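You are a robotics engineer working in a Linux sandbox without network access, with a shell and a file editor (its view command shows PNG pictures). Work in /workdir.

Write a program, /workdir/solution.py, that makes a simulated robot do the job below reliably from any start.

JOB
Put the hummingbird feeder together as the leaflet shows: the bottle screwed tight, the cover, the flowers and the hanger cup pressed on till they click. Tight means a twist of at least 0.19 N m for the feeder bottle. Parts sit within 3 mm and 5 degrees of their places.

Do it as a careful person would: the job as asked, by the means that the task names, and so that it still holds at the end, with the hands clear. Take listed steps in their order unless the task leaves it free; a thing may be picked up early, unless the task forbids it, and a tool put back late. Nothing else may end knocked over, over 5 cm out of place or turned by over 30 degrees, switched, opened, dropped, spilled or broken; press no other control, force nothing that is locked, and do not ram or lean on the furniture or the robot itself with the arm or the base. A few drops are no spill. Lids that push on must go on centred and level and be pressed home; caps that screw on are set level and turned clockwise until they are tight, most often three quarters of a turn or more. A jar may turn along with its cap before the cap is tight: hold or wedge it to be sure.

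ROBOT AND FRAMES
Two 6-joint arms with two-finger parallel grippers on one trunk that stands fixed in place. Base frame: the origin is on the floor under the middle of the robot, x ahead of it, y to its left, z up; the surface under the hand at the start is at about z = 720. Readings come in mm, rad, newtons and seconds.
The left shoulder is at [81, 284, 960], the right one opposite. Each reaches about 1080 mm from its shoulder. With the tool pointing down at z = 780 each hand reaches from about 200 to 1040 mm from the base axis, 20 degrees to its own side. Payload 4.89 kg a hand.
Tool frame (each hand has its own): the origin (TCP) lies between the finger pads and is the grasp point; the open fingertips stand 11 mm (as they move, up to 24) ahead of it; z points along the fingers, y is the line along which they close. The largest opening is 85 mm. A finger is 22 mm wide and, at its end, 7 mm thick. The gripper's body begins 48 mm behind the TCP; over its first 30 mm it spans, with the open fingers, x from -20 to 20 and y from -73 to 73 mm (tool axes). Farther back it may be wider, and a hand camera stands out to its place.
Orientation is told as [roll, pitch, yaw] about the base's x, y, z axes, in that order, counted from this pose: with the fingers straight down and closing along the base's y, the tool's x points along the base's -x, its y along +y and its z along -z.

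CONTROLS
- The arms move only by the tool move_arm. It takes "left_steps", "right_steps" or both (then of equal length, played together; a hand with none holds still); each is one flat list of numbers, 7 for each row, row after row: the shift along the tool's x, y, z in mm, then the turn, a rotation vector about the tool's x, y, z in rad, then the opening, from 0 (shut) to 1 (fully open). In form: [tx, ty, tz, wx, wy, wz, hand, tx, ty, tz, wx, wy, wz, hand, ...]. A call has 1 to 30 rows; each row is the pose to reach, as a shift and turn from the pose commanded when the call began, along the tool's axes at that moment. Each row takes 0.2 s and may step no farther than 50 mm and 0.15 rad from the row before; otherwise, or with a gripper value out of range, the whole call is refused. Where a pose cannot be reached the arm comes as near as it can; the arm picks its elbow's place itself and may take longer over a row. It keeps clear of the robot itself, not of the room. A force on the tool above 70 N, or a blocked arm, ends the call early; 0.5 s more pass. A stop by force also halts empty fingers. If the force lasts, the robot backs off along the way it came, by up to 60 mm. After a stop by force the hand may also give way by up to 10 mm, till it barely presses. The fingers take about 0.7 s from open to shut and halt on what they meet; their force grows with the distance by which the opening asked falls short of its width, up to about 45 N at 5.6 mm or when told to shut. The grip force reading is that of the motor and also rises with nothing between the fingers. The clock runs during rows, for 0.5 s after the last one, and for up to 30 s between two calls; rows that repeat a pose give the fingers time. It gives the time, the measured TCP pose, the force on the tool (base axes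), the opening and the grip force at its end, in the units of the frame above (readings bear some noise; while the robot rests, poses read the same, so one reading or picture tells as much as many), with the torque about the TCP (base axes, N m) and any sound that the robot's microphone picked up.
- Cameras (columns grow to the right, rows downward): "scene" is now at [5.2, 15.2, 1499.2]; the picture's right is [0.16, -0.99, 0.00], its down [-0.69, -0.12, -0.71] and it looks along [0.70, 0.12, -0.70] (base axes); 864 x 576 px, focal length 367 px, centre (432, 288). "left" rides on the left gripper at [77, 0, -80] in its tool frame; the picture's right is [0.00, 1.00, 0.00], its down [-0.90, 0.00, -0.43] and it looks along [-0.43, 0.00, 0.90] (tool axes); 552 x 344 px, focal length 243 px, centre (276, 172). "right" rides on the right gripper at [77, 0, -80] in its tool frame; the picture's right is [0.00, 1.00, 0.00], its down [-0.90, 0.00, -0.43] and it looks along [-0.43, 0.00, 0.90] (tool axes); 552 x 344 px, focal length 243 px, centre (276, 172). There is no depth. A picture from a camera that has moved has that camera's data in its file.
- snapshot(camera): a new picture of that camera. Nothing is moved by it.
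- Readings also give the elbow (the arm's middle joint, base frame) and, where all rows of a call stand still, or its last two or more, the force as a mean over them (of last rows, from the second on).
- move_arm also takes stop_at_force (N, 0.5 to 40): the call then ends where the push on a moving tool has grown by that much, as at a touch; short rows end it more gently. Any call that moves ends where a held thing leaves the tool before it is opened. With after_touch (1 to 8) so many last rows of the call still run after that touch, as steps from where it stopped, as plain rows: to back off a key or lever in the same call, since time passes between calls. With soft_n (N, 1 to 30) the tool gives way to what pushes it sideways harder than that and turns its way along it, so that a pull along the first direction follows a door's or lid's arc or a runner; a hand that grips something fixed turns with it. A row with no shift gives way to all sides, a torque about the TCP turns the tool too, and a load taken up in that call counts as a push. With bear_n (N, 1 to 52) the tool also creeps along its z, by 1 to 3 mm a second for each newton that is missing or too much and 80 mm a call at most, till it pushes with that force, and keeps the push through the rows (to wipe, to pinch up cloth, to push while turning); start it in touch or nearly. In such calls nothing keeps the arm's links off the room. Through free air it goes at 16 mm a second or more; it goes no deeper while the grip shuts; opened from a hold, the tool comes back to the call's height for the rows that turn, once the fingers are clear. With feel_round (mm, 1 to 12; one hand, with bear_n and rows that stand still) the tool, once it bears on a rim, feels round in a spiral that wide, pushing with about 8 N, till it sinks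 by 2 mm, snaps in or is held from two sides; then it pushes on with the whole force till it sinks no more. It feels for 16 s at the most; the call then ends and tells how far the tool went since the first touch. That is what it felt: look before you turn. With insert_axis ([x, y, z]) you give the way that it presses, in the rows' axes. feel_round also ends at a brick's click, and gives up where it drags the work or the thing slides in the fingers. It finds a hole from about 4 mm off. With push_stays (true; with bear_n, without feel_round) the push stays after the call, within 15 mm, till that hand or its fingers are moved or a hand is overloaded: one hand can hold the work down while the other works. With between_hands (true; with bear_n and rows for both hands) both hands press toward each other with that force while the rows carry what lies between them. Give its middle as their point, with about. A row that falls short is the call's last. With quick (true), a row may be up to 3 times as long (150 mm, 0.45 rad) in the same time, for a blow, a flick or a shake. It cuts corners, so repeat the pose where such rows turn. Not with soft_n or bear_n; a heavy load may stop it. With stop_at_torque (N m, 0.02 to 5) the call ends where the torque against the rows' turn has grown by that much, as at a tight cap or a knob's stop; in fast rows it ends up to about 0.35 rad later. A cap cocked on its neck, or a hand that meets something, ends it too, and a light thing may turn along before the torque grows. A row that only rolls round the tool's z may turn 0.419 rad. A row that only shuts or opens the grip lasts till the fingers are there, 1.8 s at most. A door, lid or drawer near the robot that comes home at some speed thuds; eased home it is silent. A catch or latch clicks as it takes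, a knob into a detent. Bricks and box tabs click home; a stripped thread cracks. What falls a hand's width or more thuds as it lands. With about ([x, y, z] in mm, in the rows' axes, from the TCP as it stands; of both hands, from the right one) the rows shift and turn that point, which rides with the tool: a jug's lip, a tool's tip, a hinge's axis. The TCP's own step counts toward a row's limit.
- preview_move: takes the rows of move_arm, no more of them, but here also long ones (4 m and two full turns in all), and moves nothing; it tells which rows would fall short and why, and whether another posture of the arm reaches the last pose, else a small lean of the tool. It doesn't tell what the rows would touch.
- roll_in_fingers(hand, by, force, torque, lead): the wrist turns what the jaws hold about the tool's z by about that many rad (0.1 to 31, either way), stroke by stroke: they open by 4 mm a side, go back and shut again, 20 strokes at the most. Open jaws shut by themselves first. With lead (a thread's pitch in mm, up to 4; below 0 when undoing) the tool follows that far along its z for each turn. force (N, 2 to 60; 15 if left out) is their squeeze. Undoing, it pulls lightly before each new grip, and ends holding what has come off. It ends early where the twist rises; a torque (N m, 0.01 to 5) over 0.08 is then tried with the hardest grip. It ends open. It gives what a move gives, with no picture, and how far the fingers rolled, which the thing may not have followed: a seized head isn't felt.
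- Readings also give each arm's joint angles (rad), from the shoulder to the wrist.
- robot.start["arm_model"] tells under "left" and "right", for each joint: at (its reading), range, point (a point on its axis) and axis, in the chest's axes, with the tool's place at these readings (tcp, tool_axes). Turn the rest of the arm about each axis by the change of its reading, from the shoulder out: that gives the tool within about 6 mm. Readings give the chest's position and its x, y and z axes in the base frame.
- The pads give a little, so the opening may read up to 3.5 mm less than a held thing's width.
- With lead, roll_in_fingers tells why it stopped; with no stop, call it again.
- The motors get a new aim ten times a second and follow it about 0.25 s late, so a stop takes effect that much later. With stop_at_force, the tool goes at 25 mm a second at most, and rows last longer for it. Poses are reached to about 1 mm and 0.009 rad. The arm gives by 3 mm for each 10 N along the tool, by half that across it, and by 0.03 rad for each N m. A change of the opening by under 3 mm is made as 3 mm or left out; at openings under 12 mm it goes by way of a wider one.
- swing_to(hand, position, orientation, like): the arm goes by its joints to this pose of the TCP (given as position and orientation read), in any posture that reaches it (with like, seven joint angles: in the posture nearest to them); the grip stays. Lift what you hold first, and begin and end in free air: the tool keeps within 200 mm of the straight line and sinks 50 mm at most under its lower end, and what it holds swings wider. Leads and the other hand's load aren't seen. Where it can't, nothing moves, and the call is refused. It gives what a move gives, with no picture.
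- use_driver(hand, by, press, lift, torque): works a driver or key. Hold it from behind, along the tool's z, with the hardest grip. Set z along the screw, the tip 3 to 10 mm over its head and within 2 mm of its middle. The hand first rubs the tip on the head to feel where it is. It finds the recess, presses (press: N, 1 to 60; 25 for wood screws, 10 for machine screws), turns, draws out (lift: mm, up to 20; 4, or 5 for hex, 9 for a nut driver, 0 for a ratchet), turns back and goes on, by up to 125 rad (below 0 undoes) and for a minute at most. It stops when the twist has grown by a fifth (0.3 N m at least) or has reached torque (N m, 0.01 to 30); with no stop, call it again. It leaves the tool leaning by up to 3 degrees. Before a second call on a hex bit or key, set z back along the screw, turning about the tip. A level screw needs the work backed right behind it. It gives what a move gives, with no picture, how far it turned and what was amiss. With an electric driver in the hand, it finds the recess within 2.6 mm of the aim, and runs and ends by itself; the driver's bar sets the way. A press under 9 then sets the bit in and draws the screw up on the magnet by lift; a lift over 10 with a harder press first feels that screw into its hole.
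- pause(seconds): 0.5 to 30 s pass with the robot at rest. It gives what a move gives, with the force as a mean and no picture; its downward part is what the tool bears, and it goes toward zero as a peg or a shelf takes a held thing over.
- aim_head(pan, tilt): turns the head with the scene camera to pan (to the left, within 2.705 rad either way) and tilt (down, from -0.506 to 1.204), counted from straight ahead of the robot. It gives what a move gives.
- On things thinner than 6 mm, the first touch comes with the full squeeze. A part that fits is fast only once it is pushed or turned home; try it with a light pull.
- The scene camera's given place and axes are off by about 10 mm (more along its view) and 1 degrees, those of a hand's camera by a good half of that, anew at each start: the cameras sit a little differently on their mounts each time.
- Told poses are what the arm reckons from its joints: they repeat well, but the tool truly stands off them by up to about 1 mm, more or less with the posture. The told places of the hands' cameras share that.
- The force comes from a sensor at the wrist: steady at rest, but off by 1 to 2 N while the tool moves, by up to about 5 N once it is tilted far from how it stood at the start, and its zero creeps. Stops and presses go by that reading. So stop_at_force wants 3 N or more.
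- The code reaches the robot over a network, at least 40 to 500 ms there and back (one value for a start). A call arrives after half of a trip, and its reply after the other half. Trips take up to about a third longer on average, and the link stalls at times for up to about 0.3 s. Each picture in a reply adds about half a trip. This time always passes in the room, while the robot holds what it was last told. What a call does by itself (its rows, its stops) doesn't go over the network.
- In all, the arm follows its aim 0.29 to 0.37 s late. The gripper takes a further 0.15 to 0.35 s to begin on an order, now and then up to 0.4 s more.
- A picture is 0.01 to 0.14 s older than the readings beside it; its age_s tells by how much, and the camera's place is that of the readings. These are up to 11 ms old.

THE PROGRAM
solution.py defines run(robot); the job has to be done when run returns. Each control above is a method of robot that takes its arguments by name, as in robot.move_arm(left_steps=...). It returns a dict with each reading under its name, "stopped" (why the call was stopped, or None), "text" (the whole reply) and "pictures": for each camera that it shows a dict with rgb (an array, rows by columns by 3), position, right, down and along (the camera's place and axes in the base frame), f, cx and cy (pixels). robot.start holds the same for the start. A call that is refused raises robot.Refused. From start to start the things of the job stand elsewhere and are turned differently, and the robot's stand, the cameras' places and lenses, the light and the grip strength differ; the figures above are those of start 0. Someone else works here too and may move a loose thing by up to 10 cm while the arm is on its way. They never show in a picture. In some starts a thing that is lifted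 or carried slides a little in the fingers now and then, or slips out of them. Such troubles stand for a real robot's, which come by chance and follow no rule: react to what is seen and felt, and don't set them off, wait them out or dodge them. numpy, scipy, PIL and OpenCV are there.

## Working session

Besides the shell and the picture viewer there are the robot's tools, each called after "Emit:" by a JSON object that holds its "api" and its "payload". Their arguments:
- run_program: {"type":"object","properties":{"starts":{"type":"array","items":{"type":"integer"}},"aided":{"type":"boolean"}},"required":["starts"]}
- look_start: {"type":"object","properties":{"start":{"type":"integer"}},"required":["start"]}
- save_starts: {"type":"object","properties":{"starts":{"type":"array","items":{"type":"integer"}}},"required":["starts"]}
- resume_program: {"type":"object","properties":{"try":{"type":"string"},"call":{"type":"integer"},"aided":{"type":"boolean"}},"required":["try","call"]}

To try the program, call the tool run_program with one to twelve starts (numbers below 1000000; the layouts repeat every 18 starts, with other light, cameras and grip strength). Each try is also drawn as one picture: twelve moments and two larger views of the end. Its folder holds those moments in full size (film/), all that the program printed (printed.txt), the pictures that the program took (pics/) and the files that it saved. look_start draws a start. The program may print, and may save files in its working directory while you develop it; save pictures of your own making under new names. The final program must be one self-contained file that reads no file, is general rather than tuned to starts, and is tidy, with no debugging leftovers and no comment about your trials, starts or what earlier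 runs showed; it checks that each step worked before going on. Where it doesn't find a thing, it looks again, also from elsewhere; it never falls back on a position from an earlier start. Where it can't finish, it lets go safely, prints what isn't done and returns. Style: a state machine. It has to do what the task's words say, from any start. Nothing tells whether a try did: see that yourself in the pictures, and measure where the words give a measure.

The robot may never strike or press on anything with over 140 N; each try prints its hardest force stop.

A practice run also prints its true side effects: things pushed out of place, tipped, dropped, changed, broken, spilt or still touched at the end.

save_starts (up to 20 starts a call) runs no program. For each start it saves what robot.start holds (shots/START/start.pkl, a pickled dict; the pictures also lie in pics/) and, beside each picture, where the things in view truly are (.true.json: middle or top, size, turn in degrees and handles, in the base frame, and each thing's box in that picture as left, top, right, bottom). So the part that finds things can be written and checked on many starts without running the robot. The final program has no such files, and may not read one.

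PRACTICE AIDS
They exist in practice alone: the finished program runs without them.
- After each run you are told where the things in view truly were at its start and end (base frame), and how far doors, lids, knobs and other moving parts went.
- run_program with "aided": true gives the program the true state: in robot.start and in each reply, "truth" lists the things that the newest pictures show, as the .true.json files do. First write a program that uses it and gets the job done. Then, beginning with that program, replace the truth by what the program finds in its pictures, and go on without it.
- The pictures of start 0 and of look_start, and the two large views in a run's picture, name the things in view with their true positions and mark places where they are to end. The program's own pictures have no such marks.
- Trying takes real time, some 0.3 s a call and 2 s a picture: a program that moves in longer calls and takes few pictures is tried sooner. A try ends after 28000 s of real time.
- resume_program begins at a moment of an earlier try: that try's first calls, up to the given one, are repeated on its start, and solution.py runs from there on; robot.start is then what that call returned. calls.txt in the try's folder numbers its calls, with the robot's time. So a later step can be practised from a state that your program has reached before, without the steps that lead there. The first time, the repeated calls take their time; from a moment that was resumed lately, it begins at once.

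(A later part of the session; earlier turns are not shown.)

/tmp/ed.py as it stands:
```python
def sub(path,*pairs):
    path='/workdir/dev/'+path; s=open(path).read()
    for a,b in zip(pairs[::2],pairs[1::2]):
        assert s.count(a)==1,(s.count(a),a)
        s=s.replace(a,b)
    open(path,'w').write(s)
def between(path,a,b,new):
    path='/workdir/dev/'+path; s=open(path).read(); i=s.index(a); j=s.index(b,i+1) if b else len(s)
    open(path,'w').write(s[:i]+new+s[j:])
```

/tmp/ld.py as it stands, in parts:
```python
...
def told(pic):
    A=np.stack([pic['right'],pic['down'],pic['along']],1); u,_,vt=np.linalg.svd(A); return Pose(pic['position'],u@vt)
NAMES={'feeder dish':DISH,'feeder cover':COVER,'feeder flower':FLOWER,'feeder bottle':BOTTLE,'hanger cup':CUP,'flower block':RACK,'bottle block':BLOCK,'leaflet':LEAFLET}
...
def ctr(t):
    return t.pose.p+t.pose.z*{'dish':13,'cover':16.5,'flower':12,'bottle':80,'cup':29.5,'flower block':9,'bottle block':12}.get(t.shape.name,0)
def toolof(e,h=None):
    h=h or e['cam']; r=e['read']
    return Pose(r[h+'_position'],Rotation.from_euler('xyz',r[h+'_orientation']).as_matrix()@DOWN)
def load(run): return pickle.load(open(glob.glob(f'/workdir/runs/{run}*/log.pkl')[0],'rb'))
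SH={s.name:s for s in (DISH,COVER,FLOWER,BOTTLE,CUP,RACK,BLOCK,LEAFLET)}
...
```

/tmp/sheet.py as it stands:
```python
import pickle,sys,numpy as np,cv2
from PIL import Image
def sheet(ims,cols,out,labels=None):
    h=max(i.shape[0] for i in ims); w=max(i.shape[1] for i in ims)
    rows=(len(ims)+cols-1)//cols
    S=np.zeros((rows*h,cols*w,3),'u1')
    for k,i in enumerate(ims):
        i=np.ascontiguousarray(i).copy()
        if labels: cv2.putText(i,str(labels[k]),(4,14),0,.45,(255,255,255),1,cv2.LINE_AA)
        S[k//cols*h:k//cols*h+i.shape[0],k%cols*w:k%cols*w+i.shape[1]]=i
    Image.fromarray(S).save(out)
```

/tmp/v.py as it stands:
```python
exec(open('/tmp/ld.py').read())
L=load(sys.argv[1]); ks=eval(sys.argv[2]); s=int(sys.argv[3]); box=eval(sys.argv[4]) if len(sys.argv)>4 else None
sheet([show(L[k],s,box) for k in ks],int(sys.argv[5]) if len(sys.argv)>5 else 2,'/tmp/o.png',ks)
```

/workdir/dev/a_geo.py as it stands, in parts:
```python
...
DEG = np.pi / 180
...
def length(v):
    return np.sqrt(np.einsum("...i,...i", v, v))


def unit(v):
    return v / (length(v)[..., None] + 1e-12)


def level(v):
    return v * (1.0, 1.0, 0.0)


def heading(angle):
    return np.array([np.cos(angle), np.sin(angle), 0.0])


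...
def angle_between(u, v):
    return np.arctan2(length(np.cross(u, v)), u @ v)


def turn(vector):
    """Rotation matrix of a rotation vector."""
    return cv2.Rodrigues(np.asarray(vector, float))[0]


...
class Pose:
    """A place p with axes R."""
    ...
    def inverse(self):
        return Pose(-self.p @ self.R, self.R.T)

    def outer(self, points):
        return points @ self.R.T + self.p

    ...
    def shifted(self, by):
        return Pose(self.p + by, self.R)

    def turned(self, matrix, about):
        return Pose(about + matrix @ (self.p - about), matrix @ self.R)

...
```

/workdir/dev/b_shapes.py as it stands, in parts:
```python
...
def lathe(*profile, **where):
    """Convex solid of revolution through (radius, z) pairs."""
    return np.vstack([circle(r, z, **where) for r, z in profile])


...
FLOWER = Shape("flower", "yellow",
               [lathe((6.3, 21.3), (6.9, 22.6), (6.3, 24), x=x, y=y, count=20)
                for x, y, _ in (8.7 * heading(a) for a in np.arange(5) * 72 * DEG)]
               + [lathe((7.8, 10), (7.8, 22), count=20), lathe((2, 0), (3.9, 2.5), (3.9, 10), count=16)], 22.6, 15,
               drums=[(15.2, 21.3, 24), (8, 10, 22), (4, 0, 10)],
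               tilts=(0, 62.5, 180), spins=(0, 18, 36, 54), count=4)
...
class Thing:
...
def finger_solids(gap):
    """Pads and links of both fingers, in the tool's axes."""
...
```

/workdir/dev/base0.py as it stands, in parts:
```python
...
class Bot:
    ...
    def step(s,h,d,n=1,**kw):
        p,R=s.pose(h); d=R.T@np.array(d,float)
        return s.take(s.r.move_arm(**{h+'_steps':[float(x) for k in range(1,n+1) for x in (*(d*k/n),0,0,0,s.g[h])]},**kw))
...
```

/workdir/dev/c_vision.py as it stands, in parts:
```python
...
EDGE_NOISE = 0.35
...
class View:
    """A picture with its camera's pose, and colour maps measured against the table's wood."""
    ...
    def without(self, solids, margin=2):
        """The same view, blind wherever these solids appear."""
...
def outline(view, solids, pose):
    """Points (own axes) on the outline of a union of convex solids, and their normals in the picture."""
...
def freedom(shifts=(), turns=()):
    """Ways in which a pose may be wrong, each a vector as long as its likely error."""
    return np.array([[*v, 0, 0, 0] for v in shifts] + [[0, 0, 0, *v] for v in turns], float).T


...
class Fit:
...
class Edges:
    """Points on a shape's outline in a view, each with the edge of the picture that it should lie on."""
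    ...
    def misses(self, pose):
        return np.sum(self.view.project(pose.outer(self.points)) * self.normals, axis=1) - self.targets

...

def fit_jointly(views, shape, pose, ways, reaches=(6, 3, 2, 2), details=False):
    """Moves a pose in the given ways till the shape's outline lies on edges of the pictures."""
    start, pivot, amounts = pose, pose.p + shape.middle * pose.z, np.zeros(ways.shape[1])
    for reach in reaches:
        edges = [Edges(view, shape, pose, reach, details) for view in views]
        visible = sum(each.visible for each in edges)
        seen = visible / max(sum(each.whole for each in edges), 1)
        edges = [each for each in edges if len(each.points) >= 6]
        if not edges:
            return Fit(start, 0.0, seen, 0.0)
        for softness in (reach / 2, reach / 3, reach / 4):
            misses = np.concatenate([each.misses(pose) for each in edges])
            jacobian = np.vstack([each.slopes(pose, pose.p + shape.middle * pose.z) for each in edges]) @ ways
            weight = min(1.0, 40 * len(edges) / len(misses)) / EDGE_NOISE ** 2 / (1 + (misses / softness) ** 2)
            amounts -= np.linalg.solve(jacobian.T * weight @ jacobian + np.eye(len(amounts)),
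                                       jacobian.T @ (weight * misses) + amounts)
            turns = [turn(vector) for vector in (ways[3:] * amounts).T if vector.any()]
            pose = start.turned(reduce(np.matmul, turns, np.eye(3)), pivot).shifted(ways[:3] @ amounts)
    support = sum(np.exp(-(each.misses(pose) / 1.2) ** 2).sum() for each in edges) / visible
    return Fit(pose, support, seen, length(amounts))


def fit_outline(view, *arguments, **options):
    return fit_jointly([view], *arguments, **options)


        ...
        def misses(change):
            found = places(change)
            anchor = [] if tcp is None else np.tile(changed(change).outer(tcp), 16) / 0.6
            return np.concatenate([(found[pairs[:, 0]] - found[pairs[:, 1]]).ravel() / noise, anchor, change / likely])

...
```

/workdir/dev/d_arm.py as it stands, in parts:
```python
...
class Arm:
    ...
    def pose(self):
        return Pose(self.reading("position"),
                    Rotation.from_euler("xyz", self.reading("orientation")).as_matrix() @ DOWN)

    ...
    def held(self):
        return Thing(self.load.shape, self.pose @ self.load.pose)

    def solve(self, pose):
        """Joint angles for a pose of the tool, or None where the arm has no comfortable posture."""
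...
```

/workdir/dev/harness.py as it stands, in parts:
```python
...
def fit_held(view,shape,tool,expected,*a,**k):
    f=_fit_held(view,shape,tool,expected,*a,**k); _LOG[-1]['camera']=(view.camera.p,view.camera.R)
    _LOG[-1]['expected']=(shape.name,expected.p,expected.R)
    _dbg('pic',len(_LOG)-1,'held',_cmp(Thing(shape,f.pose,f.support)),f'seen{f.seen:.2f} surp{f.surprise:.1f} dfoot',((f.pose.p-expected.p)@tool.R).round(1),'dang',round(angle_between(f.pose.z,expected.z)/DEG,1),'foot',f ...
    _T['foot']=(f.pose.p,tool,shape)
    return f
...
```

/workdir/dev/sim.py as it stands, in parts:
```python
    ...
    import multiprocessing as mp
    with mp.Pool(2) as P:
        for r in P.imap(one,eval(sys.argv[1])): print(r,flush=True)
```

```bash
cd /workdir; grep -B1 "flower is not between" runs/025_start42/trace.txt | grep -v "^--\|PRINT" | cut -c1-110;  grep -B2 "flower is not between" runs/025_start42/trace.txt | grep " n1 " | cut -c1-110 | head -4; python3 /tmp/v.py 025_start47 "[146,147,149,150]" 3 "(190,90,180,150)" 2
```

```text
194 t527.3 move_arm left n1 {} p[716.9, 108.2, 780.6] F[-0.2, -0.5, 0.8] Tz-0.04 gap20.8  
247 t675.6 move_arm left n1 {} p[708.5, 105.5, 781.1] F[0.3, 0.4, 1.2] Tz0.01 gap20.8  
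295 t816.5 move_arm left n1 {} p[708.2, 104.5, 783.0] F[-0.5, 0.2, 0.4] Tz0.01 gap20.8  
343 t954.8 move_arm left n1 {} p[707.2, 101.9, 780.3] F[-0.4, 0.2, 0.6] Tz-0.01 gap20.8  
396 t1103.4 move_arm left n1 {} p[679.0, 108.5, 781.8] F[0.8, 0.6, 4.7] Tz-0.01 gap20.8  
193 t525.6 move_arm left n1 {} p[716.9, 108.2, 780.5] F[-0.3, 0.1, 0.6] Tz0.0 gap0.0  
194 t527.3 move_arm left n1 {} p[716.9, 108.2, 780.6] F[-0.2, -0.5, 0.8] Tz-0.04 gap20.8  
246 t674.0 move_arm left n1 {} p[709.2, 105.7, 783.3] F[0.3, 1.0, 3.3] Tz0.05 gap0.0  
247 t675.6 move_arm left n1 {} p[708.5, 105.5, 781.1] F[0.3, 0.4, 1.2] Tz0.01 gap20.8  
```

View /tmp/o.png

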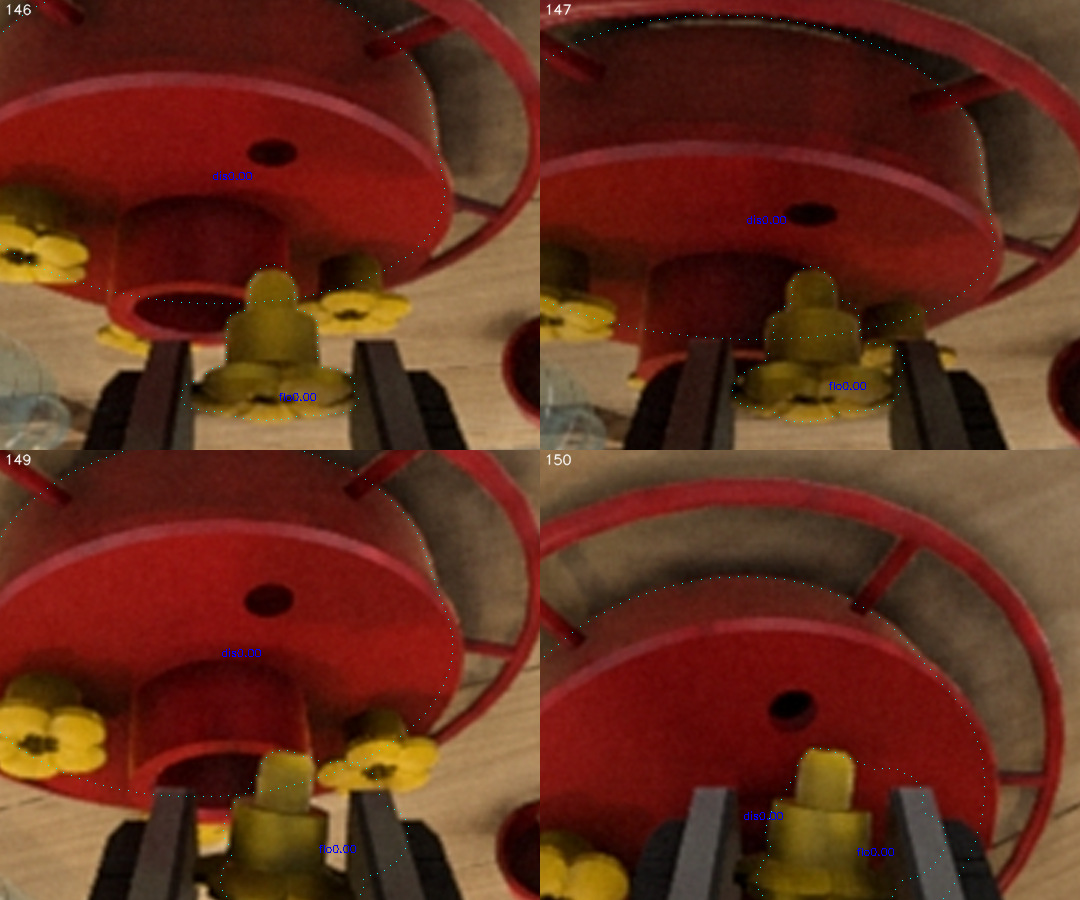

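```bash
cd /workdir; cat > /tmp/held.py <<'E'
import os; os.environ['OMP_NUM_THREADS']='1'; os.environ['OPENBLAS_NUM_THREADS']='1'
exec(open('/tmp/ld.py').read())
def build():
    D=[]
    for f in sorted(glob.glob('/workdir/runs/02[1-9]*/log.pkl')+glob.glob('/workdir/runs/03*/log.pkl')):
        L=pickle.load(open(f,'rb')); wood={}
        for k,e in enumerate(L):
            if e['cam']!='scene' and e['cam'] not in wood: wood[e['cam']]=View(e['pic'],told(e['pic'])).wood
            if 'expected' in e and e['truth']:
                D.append(dict(run=f.split('/')[-2],k=k,e=e,wood=wood[e['cam']]))
    pickle.dump(D,open('/tmp/held.pkl','wb')); return D
def case(d,mask=True):
    e=d['e']; tool=toolof(e); sh=SH[e['expected'][0]]; ex=Pose(*e['expected'][1:])
    v=View(e['pic'],Pose(*e['camera']),d['wood']).without([tool.outer(s) for s in finger_solids(e['read'][e['cam']+'_finger_gap'])],3)
    T=sorted([t for t in e['truth'] if NAMES.get(t['name']) is sh],key=lambda t:length(ctr(Thing(sh,ex))-t['centre']))
    if not T: return None
    others=[np.array(t['centre'])+s for t in T[1:] for s in (lathe((15.3,9),(15.3,12)),lathe((8,-2),(8,10)))]
    return (v.without(others,2) if mask else v),sh,tool,ex,T[0]
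def err(sh,pose,T): return length(ctr(Thing(sh,pose))-T['centre']),abs(angle_between(pose.z,Z)/DEG-T['tilt'])
if __name__=='__main__':
    D=build(); print(len(D))
    for d in D:
        c=case(d)
        if c is None: continue
        v,sh,tool,ex,T=c; f=fit_held(v,sh,tool,ex)
        n,p,R=[x for x in d['e']['notes'] if x[0]==sh.name][0]
        a,b,c=err(sh,ex,T),err(sh,Pose(p,R),T),err(sh,f.pose,T)
        if max(a[0],b[0],c[0])>3.2 or max(a[1],b[1],c[1])>5 or f.support<.55:
            print(d['run'][1:3],d['run'][9:],d['k'],sh.name,'exp %.1f/%.0f run %.1f/%.0f masked %.1f/%.0f'%(*a,*b,*c),'s%.2f seen%.2f surp%.1f'%(f.support,f.seen,f.surprise))
E
time python3 /tmp/held.py
```

```text
552
21 12 15 cover exp 4.4/1 run 0.8/1 masked 0.8/1 s0.83 seen0.83 surp6.8
21 13 34 flower exp 2.7/0 run 3.3/0 masked 3.3/0 s0.71 seen0.68 surp1.7
21 13 49 flower exp 1.9/9 run 1.1/5 masked 1.1/5 s0.79 seen0.75 surp2.7
21 13 51 flower exp 1.3/6 run 0.8/4 masked 0.8/4 s0.91 seen0.73 surp1.0
21 14 13 cover exp 11.1/0 run 0.5/1 masked 0.5/1 s0.97 seen0.78 surp14.4
21 14 51 flower exp 2.5/10 run 1.8/8 masked 1.8/8 s0.91 seen0.66 surp1.5
21 14 52 flower exp 1.5/9 run 1.3/7 masked 1.3/7 s0.91 seen0.68 surp1.2
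21 14 54 flower exp 2.4/8 run 2.0/4 masked 2.1/4 s0.89 seen0.65 surp2.2
21 14 55 flower exp 2.2/6 run 2.2/5 masked 2.2/5 s0.90 seen0.67 surp1.1
21 14 57 bottle exp 0.7/0 run 3.9/4 masked 1.3/2 s0.59 seen0.46 surp1.4
21 4 50 flower exp 1.1/7 run 1.0/5 masked 1.0/5 s0.89 seen0.73 surp1.4
21 4 52 bottle exp 1.6/0 run 1.9/0 masked 1.6/1 s0.31 seen0.34 surp2.2
21 4 56 bottle exp 1.6/1 run 1.1/0 masked 1.7/1 s0.55 seen0.51 surp0.6
22 34 43 bottle exp 0.8/0 run 2.8/0 masked 2.8/0 s0.39 seen0.48 surp3.5
22 46 81 cup exp 7.7/1 run 0.6/0 masked 0.6/0 s0.84 seen0.63 surp7.1
22 50 50 bottle exp 0.6/1 run 0.8/1 masked 0.8/1 s0.53 seen0.59 surp0.4
24 37 76 flower exp 4.1/4 run 5.5/1 masked 5.5/1 s0.92 seen0.58 surp2.7
24 37 78 flower exp 5.4/1 run 5.4/1 masked 5.4/1 s0.88 seen0.58 surp0.6
24 37 79 flower exp 5.2/1 run 5.1/0 masked 5.1/0 s0.96 seen0.56 surp0.8
24 37 100 flower exp 4.3/1 run 4.7/1 masked 4.7/1 s0.75 seen0.80 surp1.5
24 37 102 flower exp 5.6/4 run 1.4/1 masked 1.4/1 s0.91 seen0.75 surp3.7
24 39 66 flower exp 3.4/3 run 3.3/1 masked 3.3/1 s0.84 seen0.64 surp1.6
24 39 115 flower exp 2.1/3 run 2.5/6 masked 2.5/5 s0.84 seen0.43 surp2.6
24 39 117 flower exp 2.8/6 run 3.1/2 masked 3.1/2 s0.96 seen0.42 surp4.1
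24 39 136 bottle exp 11.3/1 run 0.6/1 masked 0.6/1 s0.81 seen0.46 surp4.0
24 41 17 cover exp 3.8/1 run 0.4/1 masked 0.4/1 s0.84 seen0.78 surp4.2
24 41 178 flower exp 14.8/0 run 13.6/54 masked 20.9/30 s0.40 seen0.74 surp11.8
24 41 179 flower exp 14.5/1 run 34.4/1 masked 4.2/26 s0.43 seen0.65 surp6.5
24 41 181 flower exp 33.4/0 run 43.9/29 masked 35.4/10 s0.25 seen1.00 surp9.1
24 41 182 flower exp 19.0/0 run 1.9/5 masked 1.9/5 s0.63 seen1.00 surp3.3
24 41 184 flower exp 52.8/4 run 97.5/11 masked 77.3/10 s0.30 seen0.72 surp5.6
24 41 185 flower exp 18.9/0 run 2.5/1 masked 2.5/1 s0.67 seen1.00 surp4.6
24 41 187 flower exp 71.1/4 run 57.0/4 masked 59.8/8 s0.26 seen0.86 surp7.8
24 41 188 flower exp 19.5/0 run 5.6/6 masked 5.6/6 s0.68 seen1.00 surp3.2
24 41 190 flower exp 82.0/0 run 87.0/8 masked 81.1/4 s0.26 seen0.78 surp3.0
24 41 191 flower exp 19.8/0 run 1.4/3 masked 1.4/3 s0.62 seen1.00 surp4.7
24 41 258 flower exp 4.6/1 run 5.5/1 masked 5.5/1 s0.84 seen0.61 surp2.1
25 42 153 flower exp 3.2/0 run 11.8/9 masked 11.8/9 s0.87 seen0.14 surp2.1
25 42 218 flower exp 5.2/1 run 5.0/1 masked 4.9/1 s0.75 seen0.63 surp2.2
25 42 219 flower exp 4.6/2 run 4.3/2 masked 4.0/2 s0.73 seen0.62 surp1.7
25 42 221 flower exp 6.0/1 run 6.6/0 masked 6.6/0 s0.73 seen0.64 surp1.6
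25 42 222 flower exp 6.2/3 run 5.2/2 masked 4.7/2 s0.71 seen0.64 surp2.4
25 42 224 flower exp 6.6/2 run 6.2/2 masked 6.0/1 s0.78 seen0.64 surp1.7
25 42 225 flower exp 5.9/2 run 5.4/2 masked 4.7/1 s0.71 seen0.64 surp2.0
25 42 227 flower exp 6.2/2 run 6.0/1 masked 6.1/1 s0.75 seen0.65 surp2.0
25 42 228 flower exp 6.1/2 run 5.2/1 masked 5.0/1 s0.67 seen0.68 surp1.8
25 42 230 flower exp 6.7/2 run 6.1/1 masked 5.9/1 s0.76 seen0.65 surp2.5
25 42 231 flower exp 6.1/3 run 5.5/2 masked 1.3/1 s0.80 seen0.63 surp2.5
25 42 251 bottle exp 7.0/0 run 1.7/0 masked 1.7/0 s0.66 seen0.70 surp2.7
25 45 100 flower exp 1.1/0 run 11.5/3 masked 1.4/0 s0.83 seen0.52 surp1.0
25 45 101 flower exp 11.9/3 run 4.0/0 masked 4.1/0 s0.90 seen0.62 surp2.3
25 45 122 bottle exp 4.0/4 run 2.2/0 masked 2.2/0 s0.77 seen0.48 surp4.2
25 47 63 flower exp 3.5/3 run 4.6/1 masked 4.6/1 s0.92 seen0.60 surp1.7
25 47 65 flower exp 4.4/1 run 4.5/1 masked 4.5/1 s0.89 seen0.60 surp1.2
25 47 66 flower exp 4.1/1 run 3.9/1 masked 3.9/1 s0.90 seen0.60 surp1.4
25 47 132 flower exp 3.2/0 run 3.9/2 masked 3.9/2 s0.82 seen0.69 surp2.5
25 47 134 flower exp 4.3/3 run 4.1/1 masked 4.1/1 s0.91 seen0.65 surp1.4
25 47 135 flower exp 3.6/2 run 3.4/1 masked 3.4/1 s0.88 seen0.65 surp1.2
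25 47 147 flower exp 2.7/1 run 4.5/10 masked 2.6/0 s0.67 seen0.63 surp1.3
25 47 149 flower exp 12.3/38 run 5.3/12 masked 3.8/17 s0.58 seen0.50 surp4.8
25 47 150 flower exp 4.5/58 run 4.4/56 masked 4.4/57 s0.54 seen0.63 surp1.8
25 47 170 bottle exp 9.1/14 run 2.5/0 masked 2.5/0 s0.74 seen0.44 surp12.3
25 47 191 bottle exp 5.2/1 run 0.4/0 masked 0.4/0 s0.73 seen0.48 surp3.6
25 51 37 cover exp 10.0/7 run 0.9/1 masked 0.9/1 s0.92 seen0.79 surp6.7
real	0m35.866s
user	0m32.909s
sys	0m1.932s
```

```bash
cd /workdir; sed -n '/pic 216 /,/pic 225 /p' runs/025_start42/trace.txt | sed 's/move_arm //; s/stopped in row/STOP/; s/  */ /g' | grep -v "feeder True" | cut -c1-150 | head -44; grep "pic 21[2-6] " runs/025_start42/trace.txt | cut -c1-150; python3 /tmp/v.py 025_start42 "[217,218,221,231]" 3 "(190,90,180,150)" 2
```

```text
 # pic 216 held flower [591. 44. 773.] tilt2.0 s0.69 ERR[-2.4 -0.3 -0.7] truetilt1 seen0.76 surp1.4 dfoot [-0.3 0.1 0.4] dang 1.9 foot [591. 43.8 761.
646 t1705.2 left n3 {} p[584.7, 43.1, 791.7] F[-0.4, -0.5, 0.3] Tz0.12 gap29.1 
647 t1707.2 left n12 {'stop_at_force': 4} p[584.7, 42.3, 786.5] F[-0.2, -1.0, 0.8] Tz0.11 gap29.1 STOP 6 (left hand): the force on the tool changed by
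648 t1708.7 left n9 {'stop_at_force': 7} p[584.7, 42.1, 786.5] F[0.0, -0.7, 1.1] Tz0.11 gap29.1 STOP 4 (left hand): the force on the tool changed by a
649 t1711.7 left n10 {'bear_n': 10} p[584.5, 41.8, 786.3] F[-1.4, 1.2, 10.9] Tz0.09 gap29.1 
650 t1713.8 left n6 {'bear_n': 2} p[584.6, 42.2, 786.5] F[-0.2, -0.3, 2.1] Tz0.1 gap29.1 
651 t1715.4 left n3 {} p[586.7, 43.3, 797.4] F[-0.3, -0.8, 0.2] Tz0.09 gap29.1 
653 t1718.2 left n7 {} p[586.7, 42.5, 811.0] F[-0.1, -0.5, -0.6] Tz0.08 gap29.1 
 # pic 218 held flower [591. 43. 788.] tilt2.0 s0.67 ERR[-5. -0.2 0.2] truetilt1 seen0.75 surp1.7 dfoot [0.2 0. 0.1] dang 1.9 foot [590.6 42.8 776.2]
655 t1721.4 left n7 {} p[585.3, 43.2, 796.5] F[-0.1, -0.9, 0.0] Tz0.14 gap29.1 
 # pic 219 held flower [591. 44. 774.] tilt0.4 s0.64 ERR[-4.2 -0.5 -0.3] truetilt2 seen0.78 surp1.2 dfoot [-0.2 -0.1 0.3] dang 0.6 foot [590.8 43.4 76
657 t1723.7 left n3 {} p[585.5, 42.2, 790.9] F[0.2, -0.7, 0.1] Tz0.11 gap29.1 
658 t1725.6 left n12 {'stop_at_force': 4} p[585.6, 41.9, 786.0] F[-0.5, -0.8, 0.9] Tz0.12 gap29.1 STOP 6 (left hand): the force on the tool changed by
659 t1727.2 left n9 {'stop_at_force': 7} p[585.5, 41.8, 785.9] F[-0.3, -1.0, 1.5] Tz0.13 gap29.1 STOP 4 (left hand): the force on the tool changed by 
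660 t1730.2 left n10 {'bear_n': 10} p[585.4, 41.6, 785.8] F[-1.3, 0.3, 10.9] Tz0.12 gap29.1 
661 t1732.4 left n6 {'bear_n': 2} p[585.5, 41.5, 785.9] F[-0.4, -0.7, 3.1] Tz0.12 gap29.1 
662 t1733.9 left n3 {} p[586.3, 42.5, 798.0] F[-0.1, -0.6, -0.2] Tz0.08 gap29.1 
664 t1736.7 left n7 {} p[586.4, 42.4, 808.8] F[-0.2, -0.6, -0.7] Tz0.09 gap29.1 
 # pic 221 held flower [589. 43. 787.] tilt1.2 s0.69 ERR[-6.6 -0.5 0.6] truetilt1 seen0.76 surp1.6 dfoot [ 0.8 0.1 -0.3] dang 1.1 foot [589.2 42.5 774
666 t1739.9 left n7 {} p[586.1, 43.6, 796.4] F[-0.3, -0.8, 0.2] Tz0.13 gap29.1 
 # pic 222 held flower [591. 44. 774.] tilt0.8 s0.66 ERR[-5.2 -0.2 0. ] truetilt3 seen0.76 surp1.7 dfoot [-0.8 -0.1 0.9] dang 0.5 foot [591. 43.8 762.
668 t1742.2 left n3 {} p[585.9, 41.6, 790.3] F[-0.3, -0.9, 0.0] Tz0.12 gap29.1 
669 t1744.1 left n12 {'stop_at_force': 4} p[586.2, 41.4, 786.0] F[0.2, -0.8, 0.7] Tz0.11 gap29.1 STOP 6 (left hand): the force on the tool changed by 
670 t1745.7 left n10 {'stop_at_force': 7} p[586.0, 41.5, 786.0] F[0.1, -1.5, 1.1] Tz0.15 gap29.1 STOP 4 (left hand): the force on the tool changed by 
671 t1748.7 left n10 {'bear_n': 10} p[585.9, 41.3, 785.8] F[-1.1, 0.4, 10.4] Tz0.16 gap29.1 
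672 t1750.9 left n6 {'bear_n': 2} p[586.1, 41.3, 786.0] F[-0.1, -0.9, 2.1] Tz0.14 gap29.1 
673 t1752.6 left n3 {} p[585.9, 42.3, 797.3] F[-0.3, -0.8, -0.1] Tz0.12 gap29.1 
675 t1755.3 left n7 {} p[587.8, 42.5, 810.1] F[-0.2, -0.3, -0.6] Tz0.06 gap29.1 
 # pic 224 held flower [592. 43. 788.] tilt0.4 s0.72 ERR[-6.1 -0.1 0.8] truetilt2 seen0.76 surp1.3 dfoot [-0.2 0. 0.4] dang 0.3 foot [591.9 42.9 775.8
677 t1758.2 left n7 {} p[588.0, 42.8, 796.6] F[-0.2, -1.3, -0.4] Tz0.16 gap29.1 
 # pic 225 held flower [593. 43. 774.] tilt0.3 s0.63 ERR[-5.4 -0. 0.2] truetilt2 seen0.77 surp0.9 dfoot [-0.3 0. 0.4] dang 0.2 foot [592.6 42.9 762.2]
   # pic 213 held flower [472.  30. 806.] tilt62.1 s0.83 ERR[ 0.6  0.6 -1.6] truetilt62 seen0.79 surp0.5 dfoot [ 0.  -0.1 -0.3] dang 0.6 foot [476.7  
   # pic 215 held flower [587.  44. 789.] tilt1.3 s0.76 ERR[-2.7  0.2  0.2] truetilt0 seen0.78 surp2.3 dfoot [ 2.5  0.1 -2.9] dang 1.6 foot [587.   44
   # pic 215 feeder True dish [626.  64. 733.] tilt0.0 s0.00 ERR[-0.3 -0.8  0. ] truetilt0 yaw119.8 off x3.07 y-0.64 z57.2
   # pic 216 held flower [591.  44. 773.] tilt2.0 s0.69 ERR[-2.4 -0.3 -0.7] truetilt1 seen0.76 surp1.4 dfoot [-0.3  0.1  0.4] dang 1.9 foot [591.   43
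   # pic 216 feeder True dish [626.  64. 733.] tilt0.0 s0.00 ERR[-0.2 -0.7  0. ] truetilt0 yaw121.1 off x-0.36 y-0.60 z41.3
```

View /tmp/o.png

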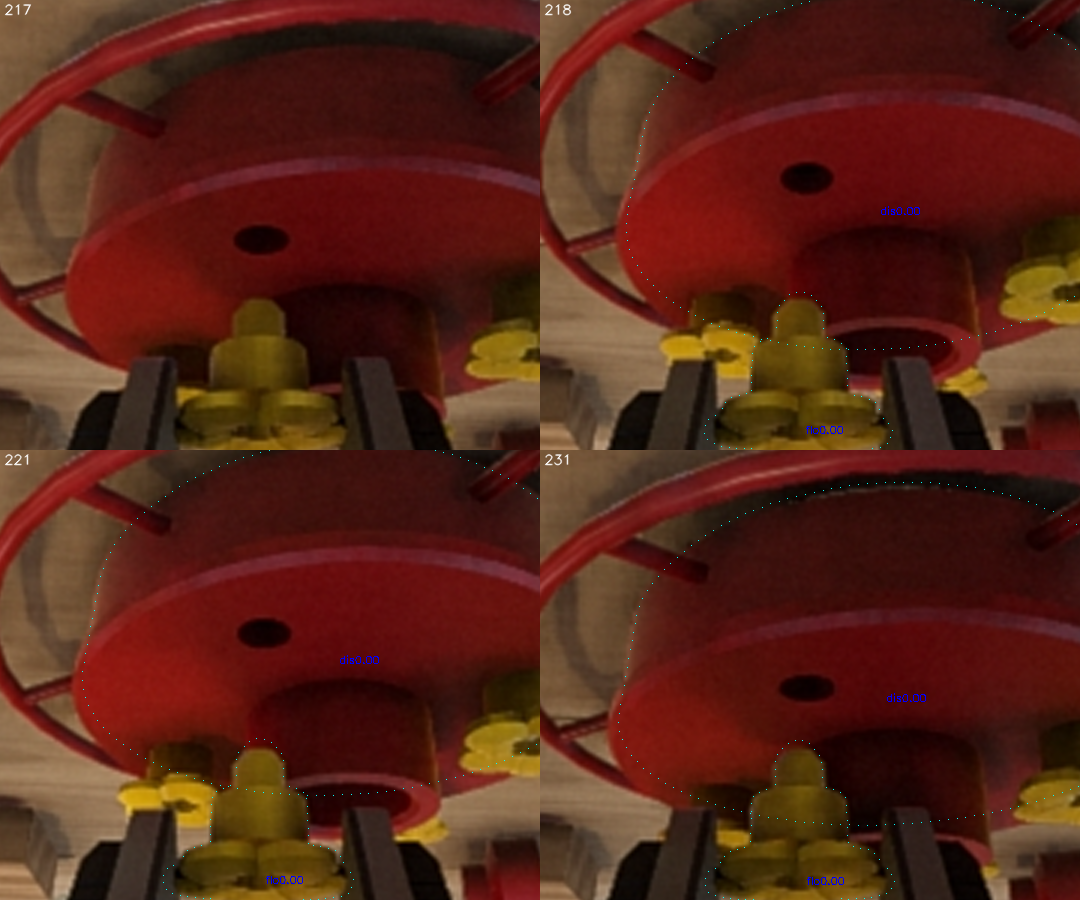

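```bash
cd /workdir; cat > /tmp/held2.py <<'E'
__name__='x'; exec(open('/tmp/held.py').read())
D=[d for d in pickle.load(open('/tmp/held.pkl','rb')) if d['e']['expected'][0]=='flower']
C=[]
for d in D:
    c=case(d)
    if c is None: continue
    v,sh,tool,ex,T=c; n,p,R=[x for x in d['e']['notes'] if x[0]=='flower'][0]; pose=Pose(p,R)
    if err(sh,pose,T)[0]>8 or err(sh,pose,T)[1]>6 or not 26<d['e']['read'][d['e']['cam']+'_finger_gap']<32: continue
    C.append((d,v,tool,pose,T))
def freefit(v,sh,tool,pose):
    s=unit(pose.p+12*pose.z-v.camera.p)
    w=freedom([8*s,2*tool.y,2*np.cross(s,tool.y)],[3*DEG*pose.x,3*DEG*pose.y,.3*pose.z])
    return fit_outline(v,sh,pose,w,(3,2,2,2)),s
def table(sh):
    out=[]
    for d,v,tool,pose,T in C:
        f,s=freefit(v,sh,tool,pose); c=lambda q:q.p+12*q.z-T['centre']
        out.append((angle_between(s,-pose.z)/DEG,c(f.pose)@s,c(pose)@s,f.support,f.seen,c(f.pose)@np.cross(s,tool.y)))
    return np.array(out)
def report(o):
    for lo,hi in ((0,20),(20,32),(32,45),(45,58),(58,70),(70,100)):
        m=(o[:,0]>=lo)&(o[:,0]<hi)
        if m.any(): print(lo,hi,m.sum(),'free %.1f+-%.1f run %.1f+-%.1f sup %.2f across %.1f+-%.1f'%(o[m,1].mean(),o[m,1].std(),o[m,2].mean(),o[m,2].std(),o[m,3].mean(),o[m,5].mean(),o[m,5].std()))
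if len(sys.argv)>1:
    o=table(FLOWER); report(o)
    runs=np.array([c[0]['run'][1:3]+c[0]['run'][9:]+c[0]['e']['cam'][0] for c in C])
    print(' '.join('%s:%.1f/%.1f'%(r,o[runs==r,1].mean(),o[runs==r,1].std()) for r in sorted(set(runs))))
E
python3 /tmp/held2.py 1
```

```text
0 20 10 free -0.2+-1.4 run 0.2+-1.1 sup 0.89 across 0.6+-0.5
20 32 101 free -0.8+-1.3 run 0.0+-0.5 sup 0.91 across 0.0+-0.6
32 45 88 free -1.6+-1.1 run -1.6+-1.4 sup 0.92 across -0.4+-0.5
45 58 54 free -0.7+-1.9 run -0.6+-1.1 sup 0.88 across -0.7+-0.5
58 70 50 free -0.9+-1.9 run -0.7+-1.1 sup 0.82 across -1.0+-0.5
70 100 16 free -1.1+-1.3 run -4.2+-1.6 sup 0.78 across -0.9+-0.4
2112r:-1.5/1.3 2113l:-0.1/0.2 2113r:-1.1/1.5 2114l:-0.5/1.5 2114r:-0.6/1.0 214r:-0.4/2.0 217l:-1.8/1.5 217r:0.7/1.2 218l:0.1/2.7 218r:-0.9/1.9 2230l:-1.8/1.3 2234l:-0.2/1.1 2235l:0.1/0.7 2243l:-0.5/1.1 2246l:-1.0/1.0 2246r:-1.7/0.6 2250l:-0.5/0.9 2437l:-0.9/1.2 2437r:-1.9/0.9 2439l:-1.9/1.7 2441l:-0.7/1.3 2441r:-1.8/1.3 2542l:-0.7/1.7 2545l:-0.9/1.3 2547l:-0.9/1.8 2547r:-0.6/0.5 2551l:-0.1/1.2 2551r:-1.3/0.8
```

```bash
cd /workdir; cat > /tmp/held3.py <<'E'
import sys; sys.argv=['x']
exec(open('/tmp/held2.py').read())
def model(q):
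    ring,pr,pe,z0,z1,br,bz,sr,tr,cz,tz=q
    sol=[lathe((pe,z0),(pr,(z0+z1)/2),(pe,z1),x=x,y=y,count=20) for x,y,_ in (ring*heading(a) for a in np.arange(5)*72*DEG)]
    return replace(FLOWER,solids=sol+[lathe((br,bz),(br,22),count=20),lathe((tr,tz),(sr,cz),(sr,bz),count=16)])
S=[c for c in C[::3]]
S=[(v,tool,freefit(v,FLOWER,tool,pose)[0].pose) for d,v,tool,pose,T in S]
def score(q):
    sh=model(q); r=[]
    for v,tool,pose in S:
        s=unit(pose.p+12*pose.z-v.camera.p)
        f=fit_outline(v,sh,pose,freedom([8*s,2*tool.y,2*np.cross(s,tool.y)],[3*DEG*pose.x,3*DEG*pose.y,.3*pose.z]),(2,2))
        e=Edges(v,sh,f.pose,2,False); r.append(np.exp(-(e.misses(f.pose)/.7)**2).sum()/max(e.visible,1))
    return np.mean(r)
import multiprocessing as mp
q=np.array([8.7,6.9,6.3,21.3,24,7.8,10,3.9,2,2.5,0.]); step=np.array([.25,0,.3,.35,0,.2,.5,.15,.5,.6,.4])
with mp.Pool(2) as P:
    best=score(q); print(best,flush=True)
    for rnd in range(4):
        for i in np.nonzero(step)[0]:
            d=np.eye(len(q))[i]*step[i]; a,b=P.map(eval('score'),[q-d,q+d]) if False else (score(q-d),score(q+d))
            cur=a+b-2*best; t=np.clip((a-b)/2/cur,-1.5,1.5) if cur<0 else np.sign(b-a)
            n=score(q+t*d)
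            if n>best: q,best=q+t*d,n
        print(rnd,round(best,4),q.round(2),flush=True)
report(table(model(q)))
E
sed -i "s/^with mp.Pool(2) as P:/if 1:/" /tmp/held3.py; time python3 /tmp/held3.py
```

```text
0.7819863843435528
0 0.8175 [ 8.53  6.9   6.6  21.49 24.    8.   10.2   4.12  1.25  2.8   0.  ]
1 0.8232 [ 8.64  6.9   6.7  21.49 24.    8.04 10.26  4.17  1.25  2.8   0.25]
2 0.8257 [ 8.64  6.9   6.7  21.78 24.    8.04 10.36  4.18  1.25  2.95  0.25]
3 0.8265 [ 8.68  6.9   6.7  21.76 24.    8.05 10.36  4.18  1.25  2.95  0.34]
0 20 10 free 0.1+-1.4 run 0.2+-1.1 sup 0.89 across 0.3+-0.5
20 32 101 free 0.3+-1.0 run 0.0+-0.5 sup 0.92 across -0.2+-0.6
32 45 88 free 0.0+-1.0 run -1.6+-1.4 sup 0.92 across -0.4+-0.5
45 58 54 free 0.1+-1.8 run -0.6+-1.1 sup 0.90 across -0.8+-0.6
58 70 50 free -0.4+-2.0 run -0.7+-1.1 sup 0.89 across -1.2+-0.5
70 100 16 free -2.1+-0.7 run -4.2+-1.6 sup 0.85 across -1.2+-0.4
real	1m16.763s
user	1m11.281s
sys	0m2.878s
```

```bash
cd /workdir; cat > /tmp/e1.py <<'E'
exec(open('/tmp/ed.py').read())
sub('b_shapes.py','''               [lathe((6.3, 21.3), (6.9, 22.6), (6.3, 24), x=x, y=y, count=20)
                for x, y, _ in (8.7 * heading(a) for a in np.arange(5) * 72 * DEG)]
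               + [lathe((7.8, 10), (7.8, 22), count=20), lathe((2, 0), (3.9, 2.5), (3.9, 10), count=16)], 22.6, 15,''',
'''               [lathe((6.7, 21.7), (6.9, 22.8), (6.7, 24), x=x, y=y, count=20)
                for x, y, _ in (8.7 * heading(a) for a in np.arange(5) * 72 * DEG)]
               + [lathe((8.05, 10.3), (8.05, 22), count=20), lathe((1.3, 0.2), (4.15, 3), (4.15, 11), count=16)],
               22.6, 15,''')
between('c_vision.py','def fit_jointly(','def fit_outline(','''def fit_jointly(views, shape, pose, ways, reaches=(6, 3, 2, 2), details=False, swell=0.0):
    """Moves a pose in the given ways till the shape's outline lies on edges of the pictures.

    swell: by about how many pixels all edges may lie outside or inside of the true outline.
    """
    start, pivot, amounts = pose, pose.p + shape.middle * pose.z, np.zeros(ways.shape[1] + 1)
    for reach in reaches:
        edges = [Edges(view, shape, pose, reach, details) for view in views]
        visible = sum(each.visible for each in edges)
        seen = visible / max(sum(each.whole for each in edges), 1)
        edges = [each for each in edges if len(each.points) >= 6]
        if not edges:
            return Fit(start, 0.0, seen, 0.0)
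        for softness in (reach / 2, reach / 3, reach / 4):
            misses = np.concatenate([each.misses(pose) for each in edges]) + swell * amounts[-1]
            slopes = np.vstack([each.slopes(pose, pose.p + shape.middle * pose.z) for each in edges])
            jacobian = np.column_stack([slopes @ ways, np.full(len(misses), swell)])
            weight = min(1.0, 40 * len(edges) / len(misses)) / EDGE_NOISE ** 2 / (1 + (misses / softness) ** 2)
            amounts -= np.linalg.solve(jacobian.T * weight @ jacobian + np.eye(len(amounts)),
                                       jacobian.T @ (weight * misses) + amounts)
            turns = [turn(vector) for vector in (ways[3:] * amounts[:-1]).T if vector.any()]
            pose = start.turned(reduce(np.matmul, turns, np.eye(3)), pivot).shifted(ways[:3] @ amounts[:-1])
    support = sum(np.exp(-(each.misses(pose) / 1.2) ** 2).sum() for each in edges) / visible
    return Fit(pose, support, seen, length(amounts))


''')
E
python3 /tmp/e1.py
cat > /tmp/held4.py <<'E'
__name__='x'; exec(open('/tmp/held.py').read())
D=[d for d in pickle.load(open('/tmp/held.pkl','rb')) if d['e']['expected'][0]=='flower' and not(d['run']=='024_start41' and d['k']>100)]
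SEQ=[]
for d in D:
    if d['e']['tag'] in('pick','lift') or not SEQ: SEQ.append([])
    c=case(d)
    if c: SEQ[-1].append((d,c))
SEQ=[s for s in SEQ if len(s)>1 and all(26<d['e']['read'][d['e']['cam']+'_finger_gap']<32 for d,c in s)]
def fh(view,shape,tool,expected,first,P):
    def ways(shift, slide, swing):
        across = [unit(v - expected.z * (v @ expected.z)) for v in (np.cross(tool.y, expected.z), tool.y)]
        return freedom([shift * unit(np.cross(tool.y, Z)), 0.7 * tool.y, slide * Z],[1.5 * DEG * across[0], swing * DEG * across[1], 0.3 * expected.z])
    def fitted(pose, ways, reaches,sw):
        poses = [Pose(pose.p, pose.R @ turn(spin * DEG * Z)) for spin in range(-36, 36, 9)]
        pose = max(poses, key=lambda pose: fit_outline(view, shape, pose, ways, reaches[:2],swell=sw).support)
        return fit_outline(view, shape, pose, ways, reaches,swell=sw)
    best = fitted(expected, ways(*P['first' if first else 'later']), (6, 3, 2, 2),P['sw'])
    if best.support < 0.7 or best.surprise > 3.5:
        pads = tool.outer(12 * Z)
        poses = [expected.turned(turn(swing * DEG * tool.y), pads) for swing in (0, -12, 12, -25, 25)]
        poses += [expected.shifted(-sunk * Z) for sunk in (6, -6, 14)]
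        for pose in poses:
            fit = fitted(pose, ways(3, 6, 10), (16, 8, 4, 2, 2),0)
            if fit.support > 1.12 * best.support and fit.seen > 0.7 * best.seen: best = fit
    return best
def replay(P):
    out=[]
    for s in SEQ:
        load=None
        for i,(d,(v,sh,tool,ex,T)) in enumerate(s[:3]):
            ex=tool@load if load else ex
            f=fh(v,sh,tool,ex,i==0,P); pose=f.pose if f.support>.5 else ex; load=tool.inverse()@pose
        e=pose.p+12*pose.z-T['centre']; sg=unit(pose.p-v.camera.p)
        out.append((angle_between(sg,-Z)/DEG,e@unit(level(sg)),e[2],angle_between(pose.z,Z)/DEG-T['tilt'],int(d['run'][1:3])*1e5+int(d['run'][9:])*1e3+d['k']))
    o=np.array(out); txt=str(P)
    for lo,hi in ((0,30),(30,45),(45,100)):
        m=(o[:,0]>=lo)&(o[:,0]<hi); txt+=' |%d h%.1f+-%.1f max%.1f z%.1f'%(m.sum(),o[m,1].mean(),o[m,1].std(),abs(o[m,1]).max(),o[m,2].std())
    return txt+' t%.1f '%o[:,3].std()+str([(int(r[4]),round(float(r[1]),1)) for r in o if abs(r[1])>2.3])
import multiprocessing as mp
with mp.Pool(2) as Pl:
    for r in Pl.imap(replay,eval(sys.argv[1])): print(r,flush=True)
E
time python3 /tmp/held4.py "[dict(first=f,later=l,sw=s) for f,l,s in [((1.5,.15,2),(1.5,.15,2),0),((1.5,.15,2),(1.5,.15,2),.4),((1.5,.3,2),(.4,.4,2),.4),((1.5,.5,4),(.4,.4,2),.4),((1.5,.5,4),(.4,.4,2),0),((1.5,1,4),(1,1,3),0),((1.5,1,4),(1,1,3),.3),((1.5,.3,4),(.2,.2,2),0)]]"
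```

```text
Traceback (most recent call last):
  File "/tmp/held4.py", line 41, in <module>
    for r in Pl.imap(replay,eval(sys.argv[1])): print(r,flush=True)
             ~~~~~~~^^^^^^^^^^^^^^^^^^^^^^^^^^
_pickle.PicklingError: Can't pickle <function replay at 0x7fe1abebe840>: import of module 'x' failed

real	0m4.851s
user	0m2.114s
sys	0m2.576s
```

```bash
cd /workdir; sed -i "1s/.*/__name__='x'; exec(open('\/tmp\/held.py').read()); __name__='__main__'/" /tmp/held4.py; time python3 /tmp/held4.py "[dict(first=f,later=l,sw=s) for f,l,s in [((1.5,.15,2),(1.5,.15,2),0),((1.5,.15,2),(1.5,.15,2),.4),((1.5,.3,2),(.4,.4,2),.4),((1.5,.5,4),(.4,.4,2),.4),((1.5,.5,4),(.4,.4,2),0),((1.5,1,4),(1,1,3),0),((1.5,1,4),(1,1,3),.3),((1.5,.3,4),(.2,.2,2),0)]]"
```

```text
{'first': (1.5, 0.15, 2), 'later': (1.5, 0.15, 2), 'sw': 0} |36 h-0.2+-0.6 max1.7 z0.5 |29 h-0.8+-0.9 max3.1 z0.8 |24 h-1.2+-0.9 max3.0 z0.6 t1.2 [(2230053, -2.6), (2439094, -2.4), (2547066, -3.1), (2547135, -2.9), (2547147, -3.0), (2551099, -2.3)]
{'first': (1.5, 0.15, 2), 'later': (1.5, 0.15, 2), 'sw': 0.4} |36 h-0.3+-0.6 max1.7 z0.5 |29 h-0.6+-1.0 max3.1 z1.0 |24 h-1.0+-1.1 max3.7 z0.7 t0.9 [(2108049, -3.7), (2246067, -3.3), (2547066, -3.1), (2547147, -2.5)]
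{'first': (1.5, 0.3, 2), 'later': (0.4, 0.4, 2), 'sw': 0.4} |36 h-0.3+-0.5 max1.6 z0.4 |29 h-0.6+-1.0 max2.9 z1.0 |24 h-0.9+-0.9 max3.7 z0.7 t0.9 [(2108049, -3.7), (2547066, -2.9)]
{'first': (1.5, 0.5, 4), 'later': (0.4, 0.4, 2), 'sw': 0.4} |36 h-0.3+-0.6 max1.5 z0.5 |29 h-0.5+-1.0 max2.7 z1.0 |24 h-0.9+-1.0 max3.7 z0.6 t0.9 [(2108049, -3.7), (2246067, -3.3), (2547066, -2.7)]
{'first': (1.5, 0.5, 4), 'later': (0.4, 0.4, 2), 'sw': 0} |36 h-0.1+-0.5 max1.3 z0.5 |29 h-0.5+-0.8 max2.5 z0.9 |24 h-0.8+-1.2 max3.7 z0.7 t1.1 [(2108049, -3.7), (2230053, -2.4), (2437079, -2.5), (2439094, -2.4)]
{'first': (1.5, 1, 4), 'later': (1, 1, 3), 'sw': 0} |36 h-0.3+-0.6 max1.4 z0.6 |29 h-0.6+-0.9 max2.4 z0.9 |24 h-1.4+-1.5 max3.2 z0.9 t1.0 [(2113032, -2.4), (2104043, 2.6), (2108049, -2.9), (2230053, -3.1), (2246067, -3.0), (2439094, -2.9), (2439124, -2.3), (2439130, -2.8), (2542248, -2.4), (2545101, -2.8), (2547167, -2.3), (2551099, -3.2)]
{'first': (1.5, 1, 4), 'later': (1, 1, 3), 'sw': 0.3} |36 h-0.2+-0.5 max1.3 z0.6 |29 h-0.7+-0.8 max2.0 z0.7 |24 h-0.6+-1.3 max3.3 z0.7 t0.8 [(2104043, 2.8), (2246067, -3.3), (2542248, -2.5), (2547167, -3.0)]
{'first': (1.5, 0.3, 4), 'later': (0.2, 0.2, 2), 'sw': 0} |36 h-0.1+-0.6 max1.6 z0.5 |29 h-0.6+-0.9 max3.0 z1.1 |24 h-0.6+-0.8 max2.0 z0.6 t1.2 [(2437079, -3.0), (2547066, -2.5)]
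real	1m2.135s
user	1m53.861s
sys	0m1.989s
```

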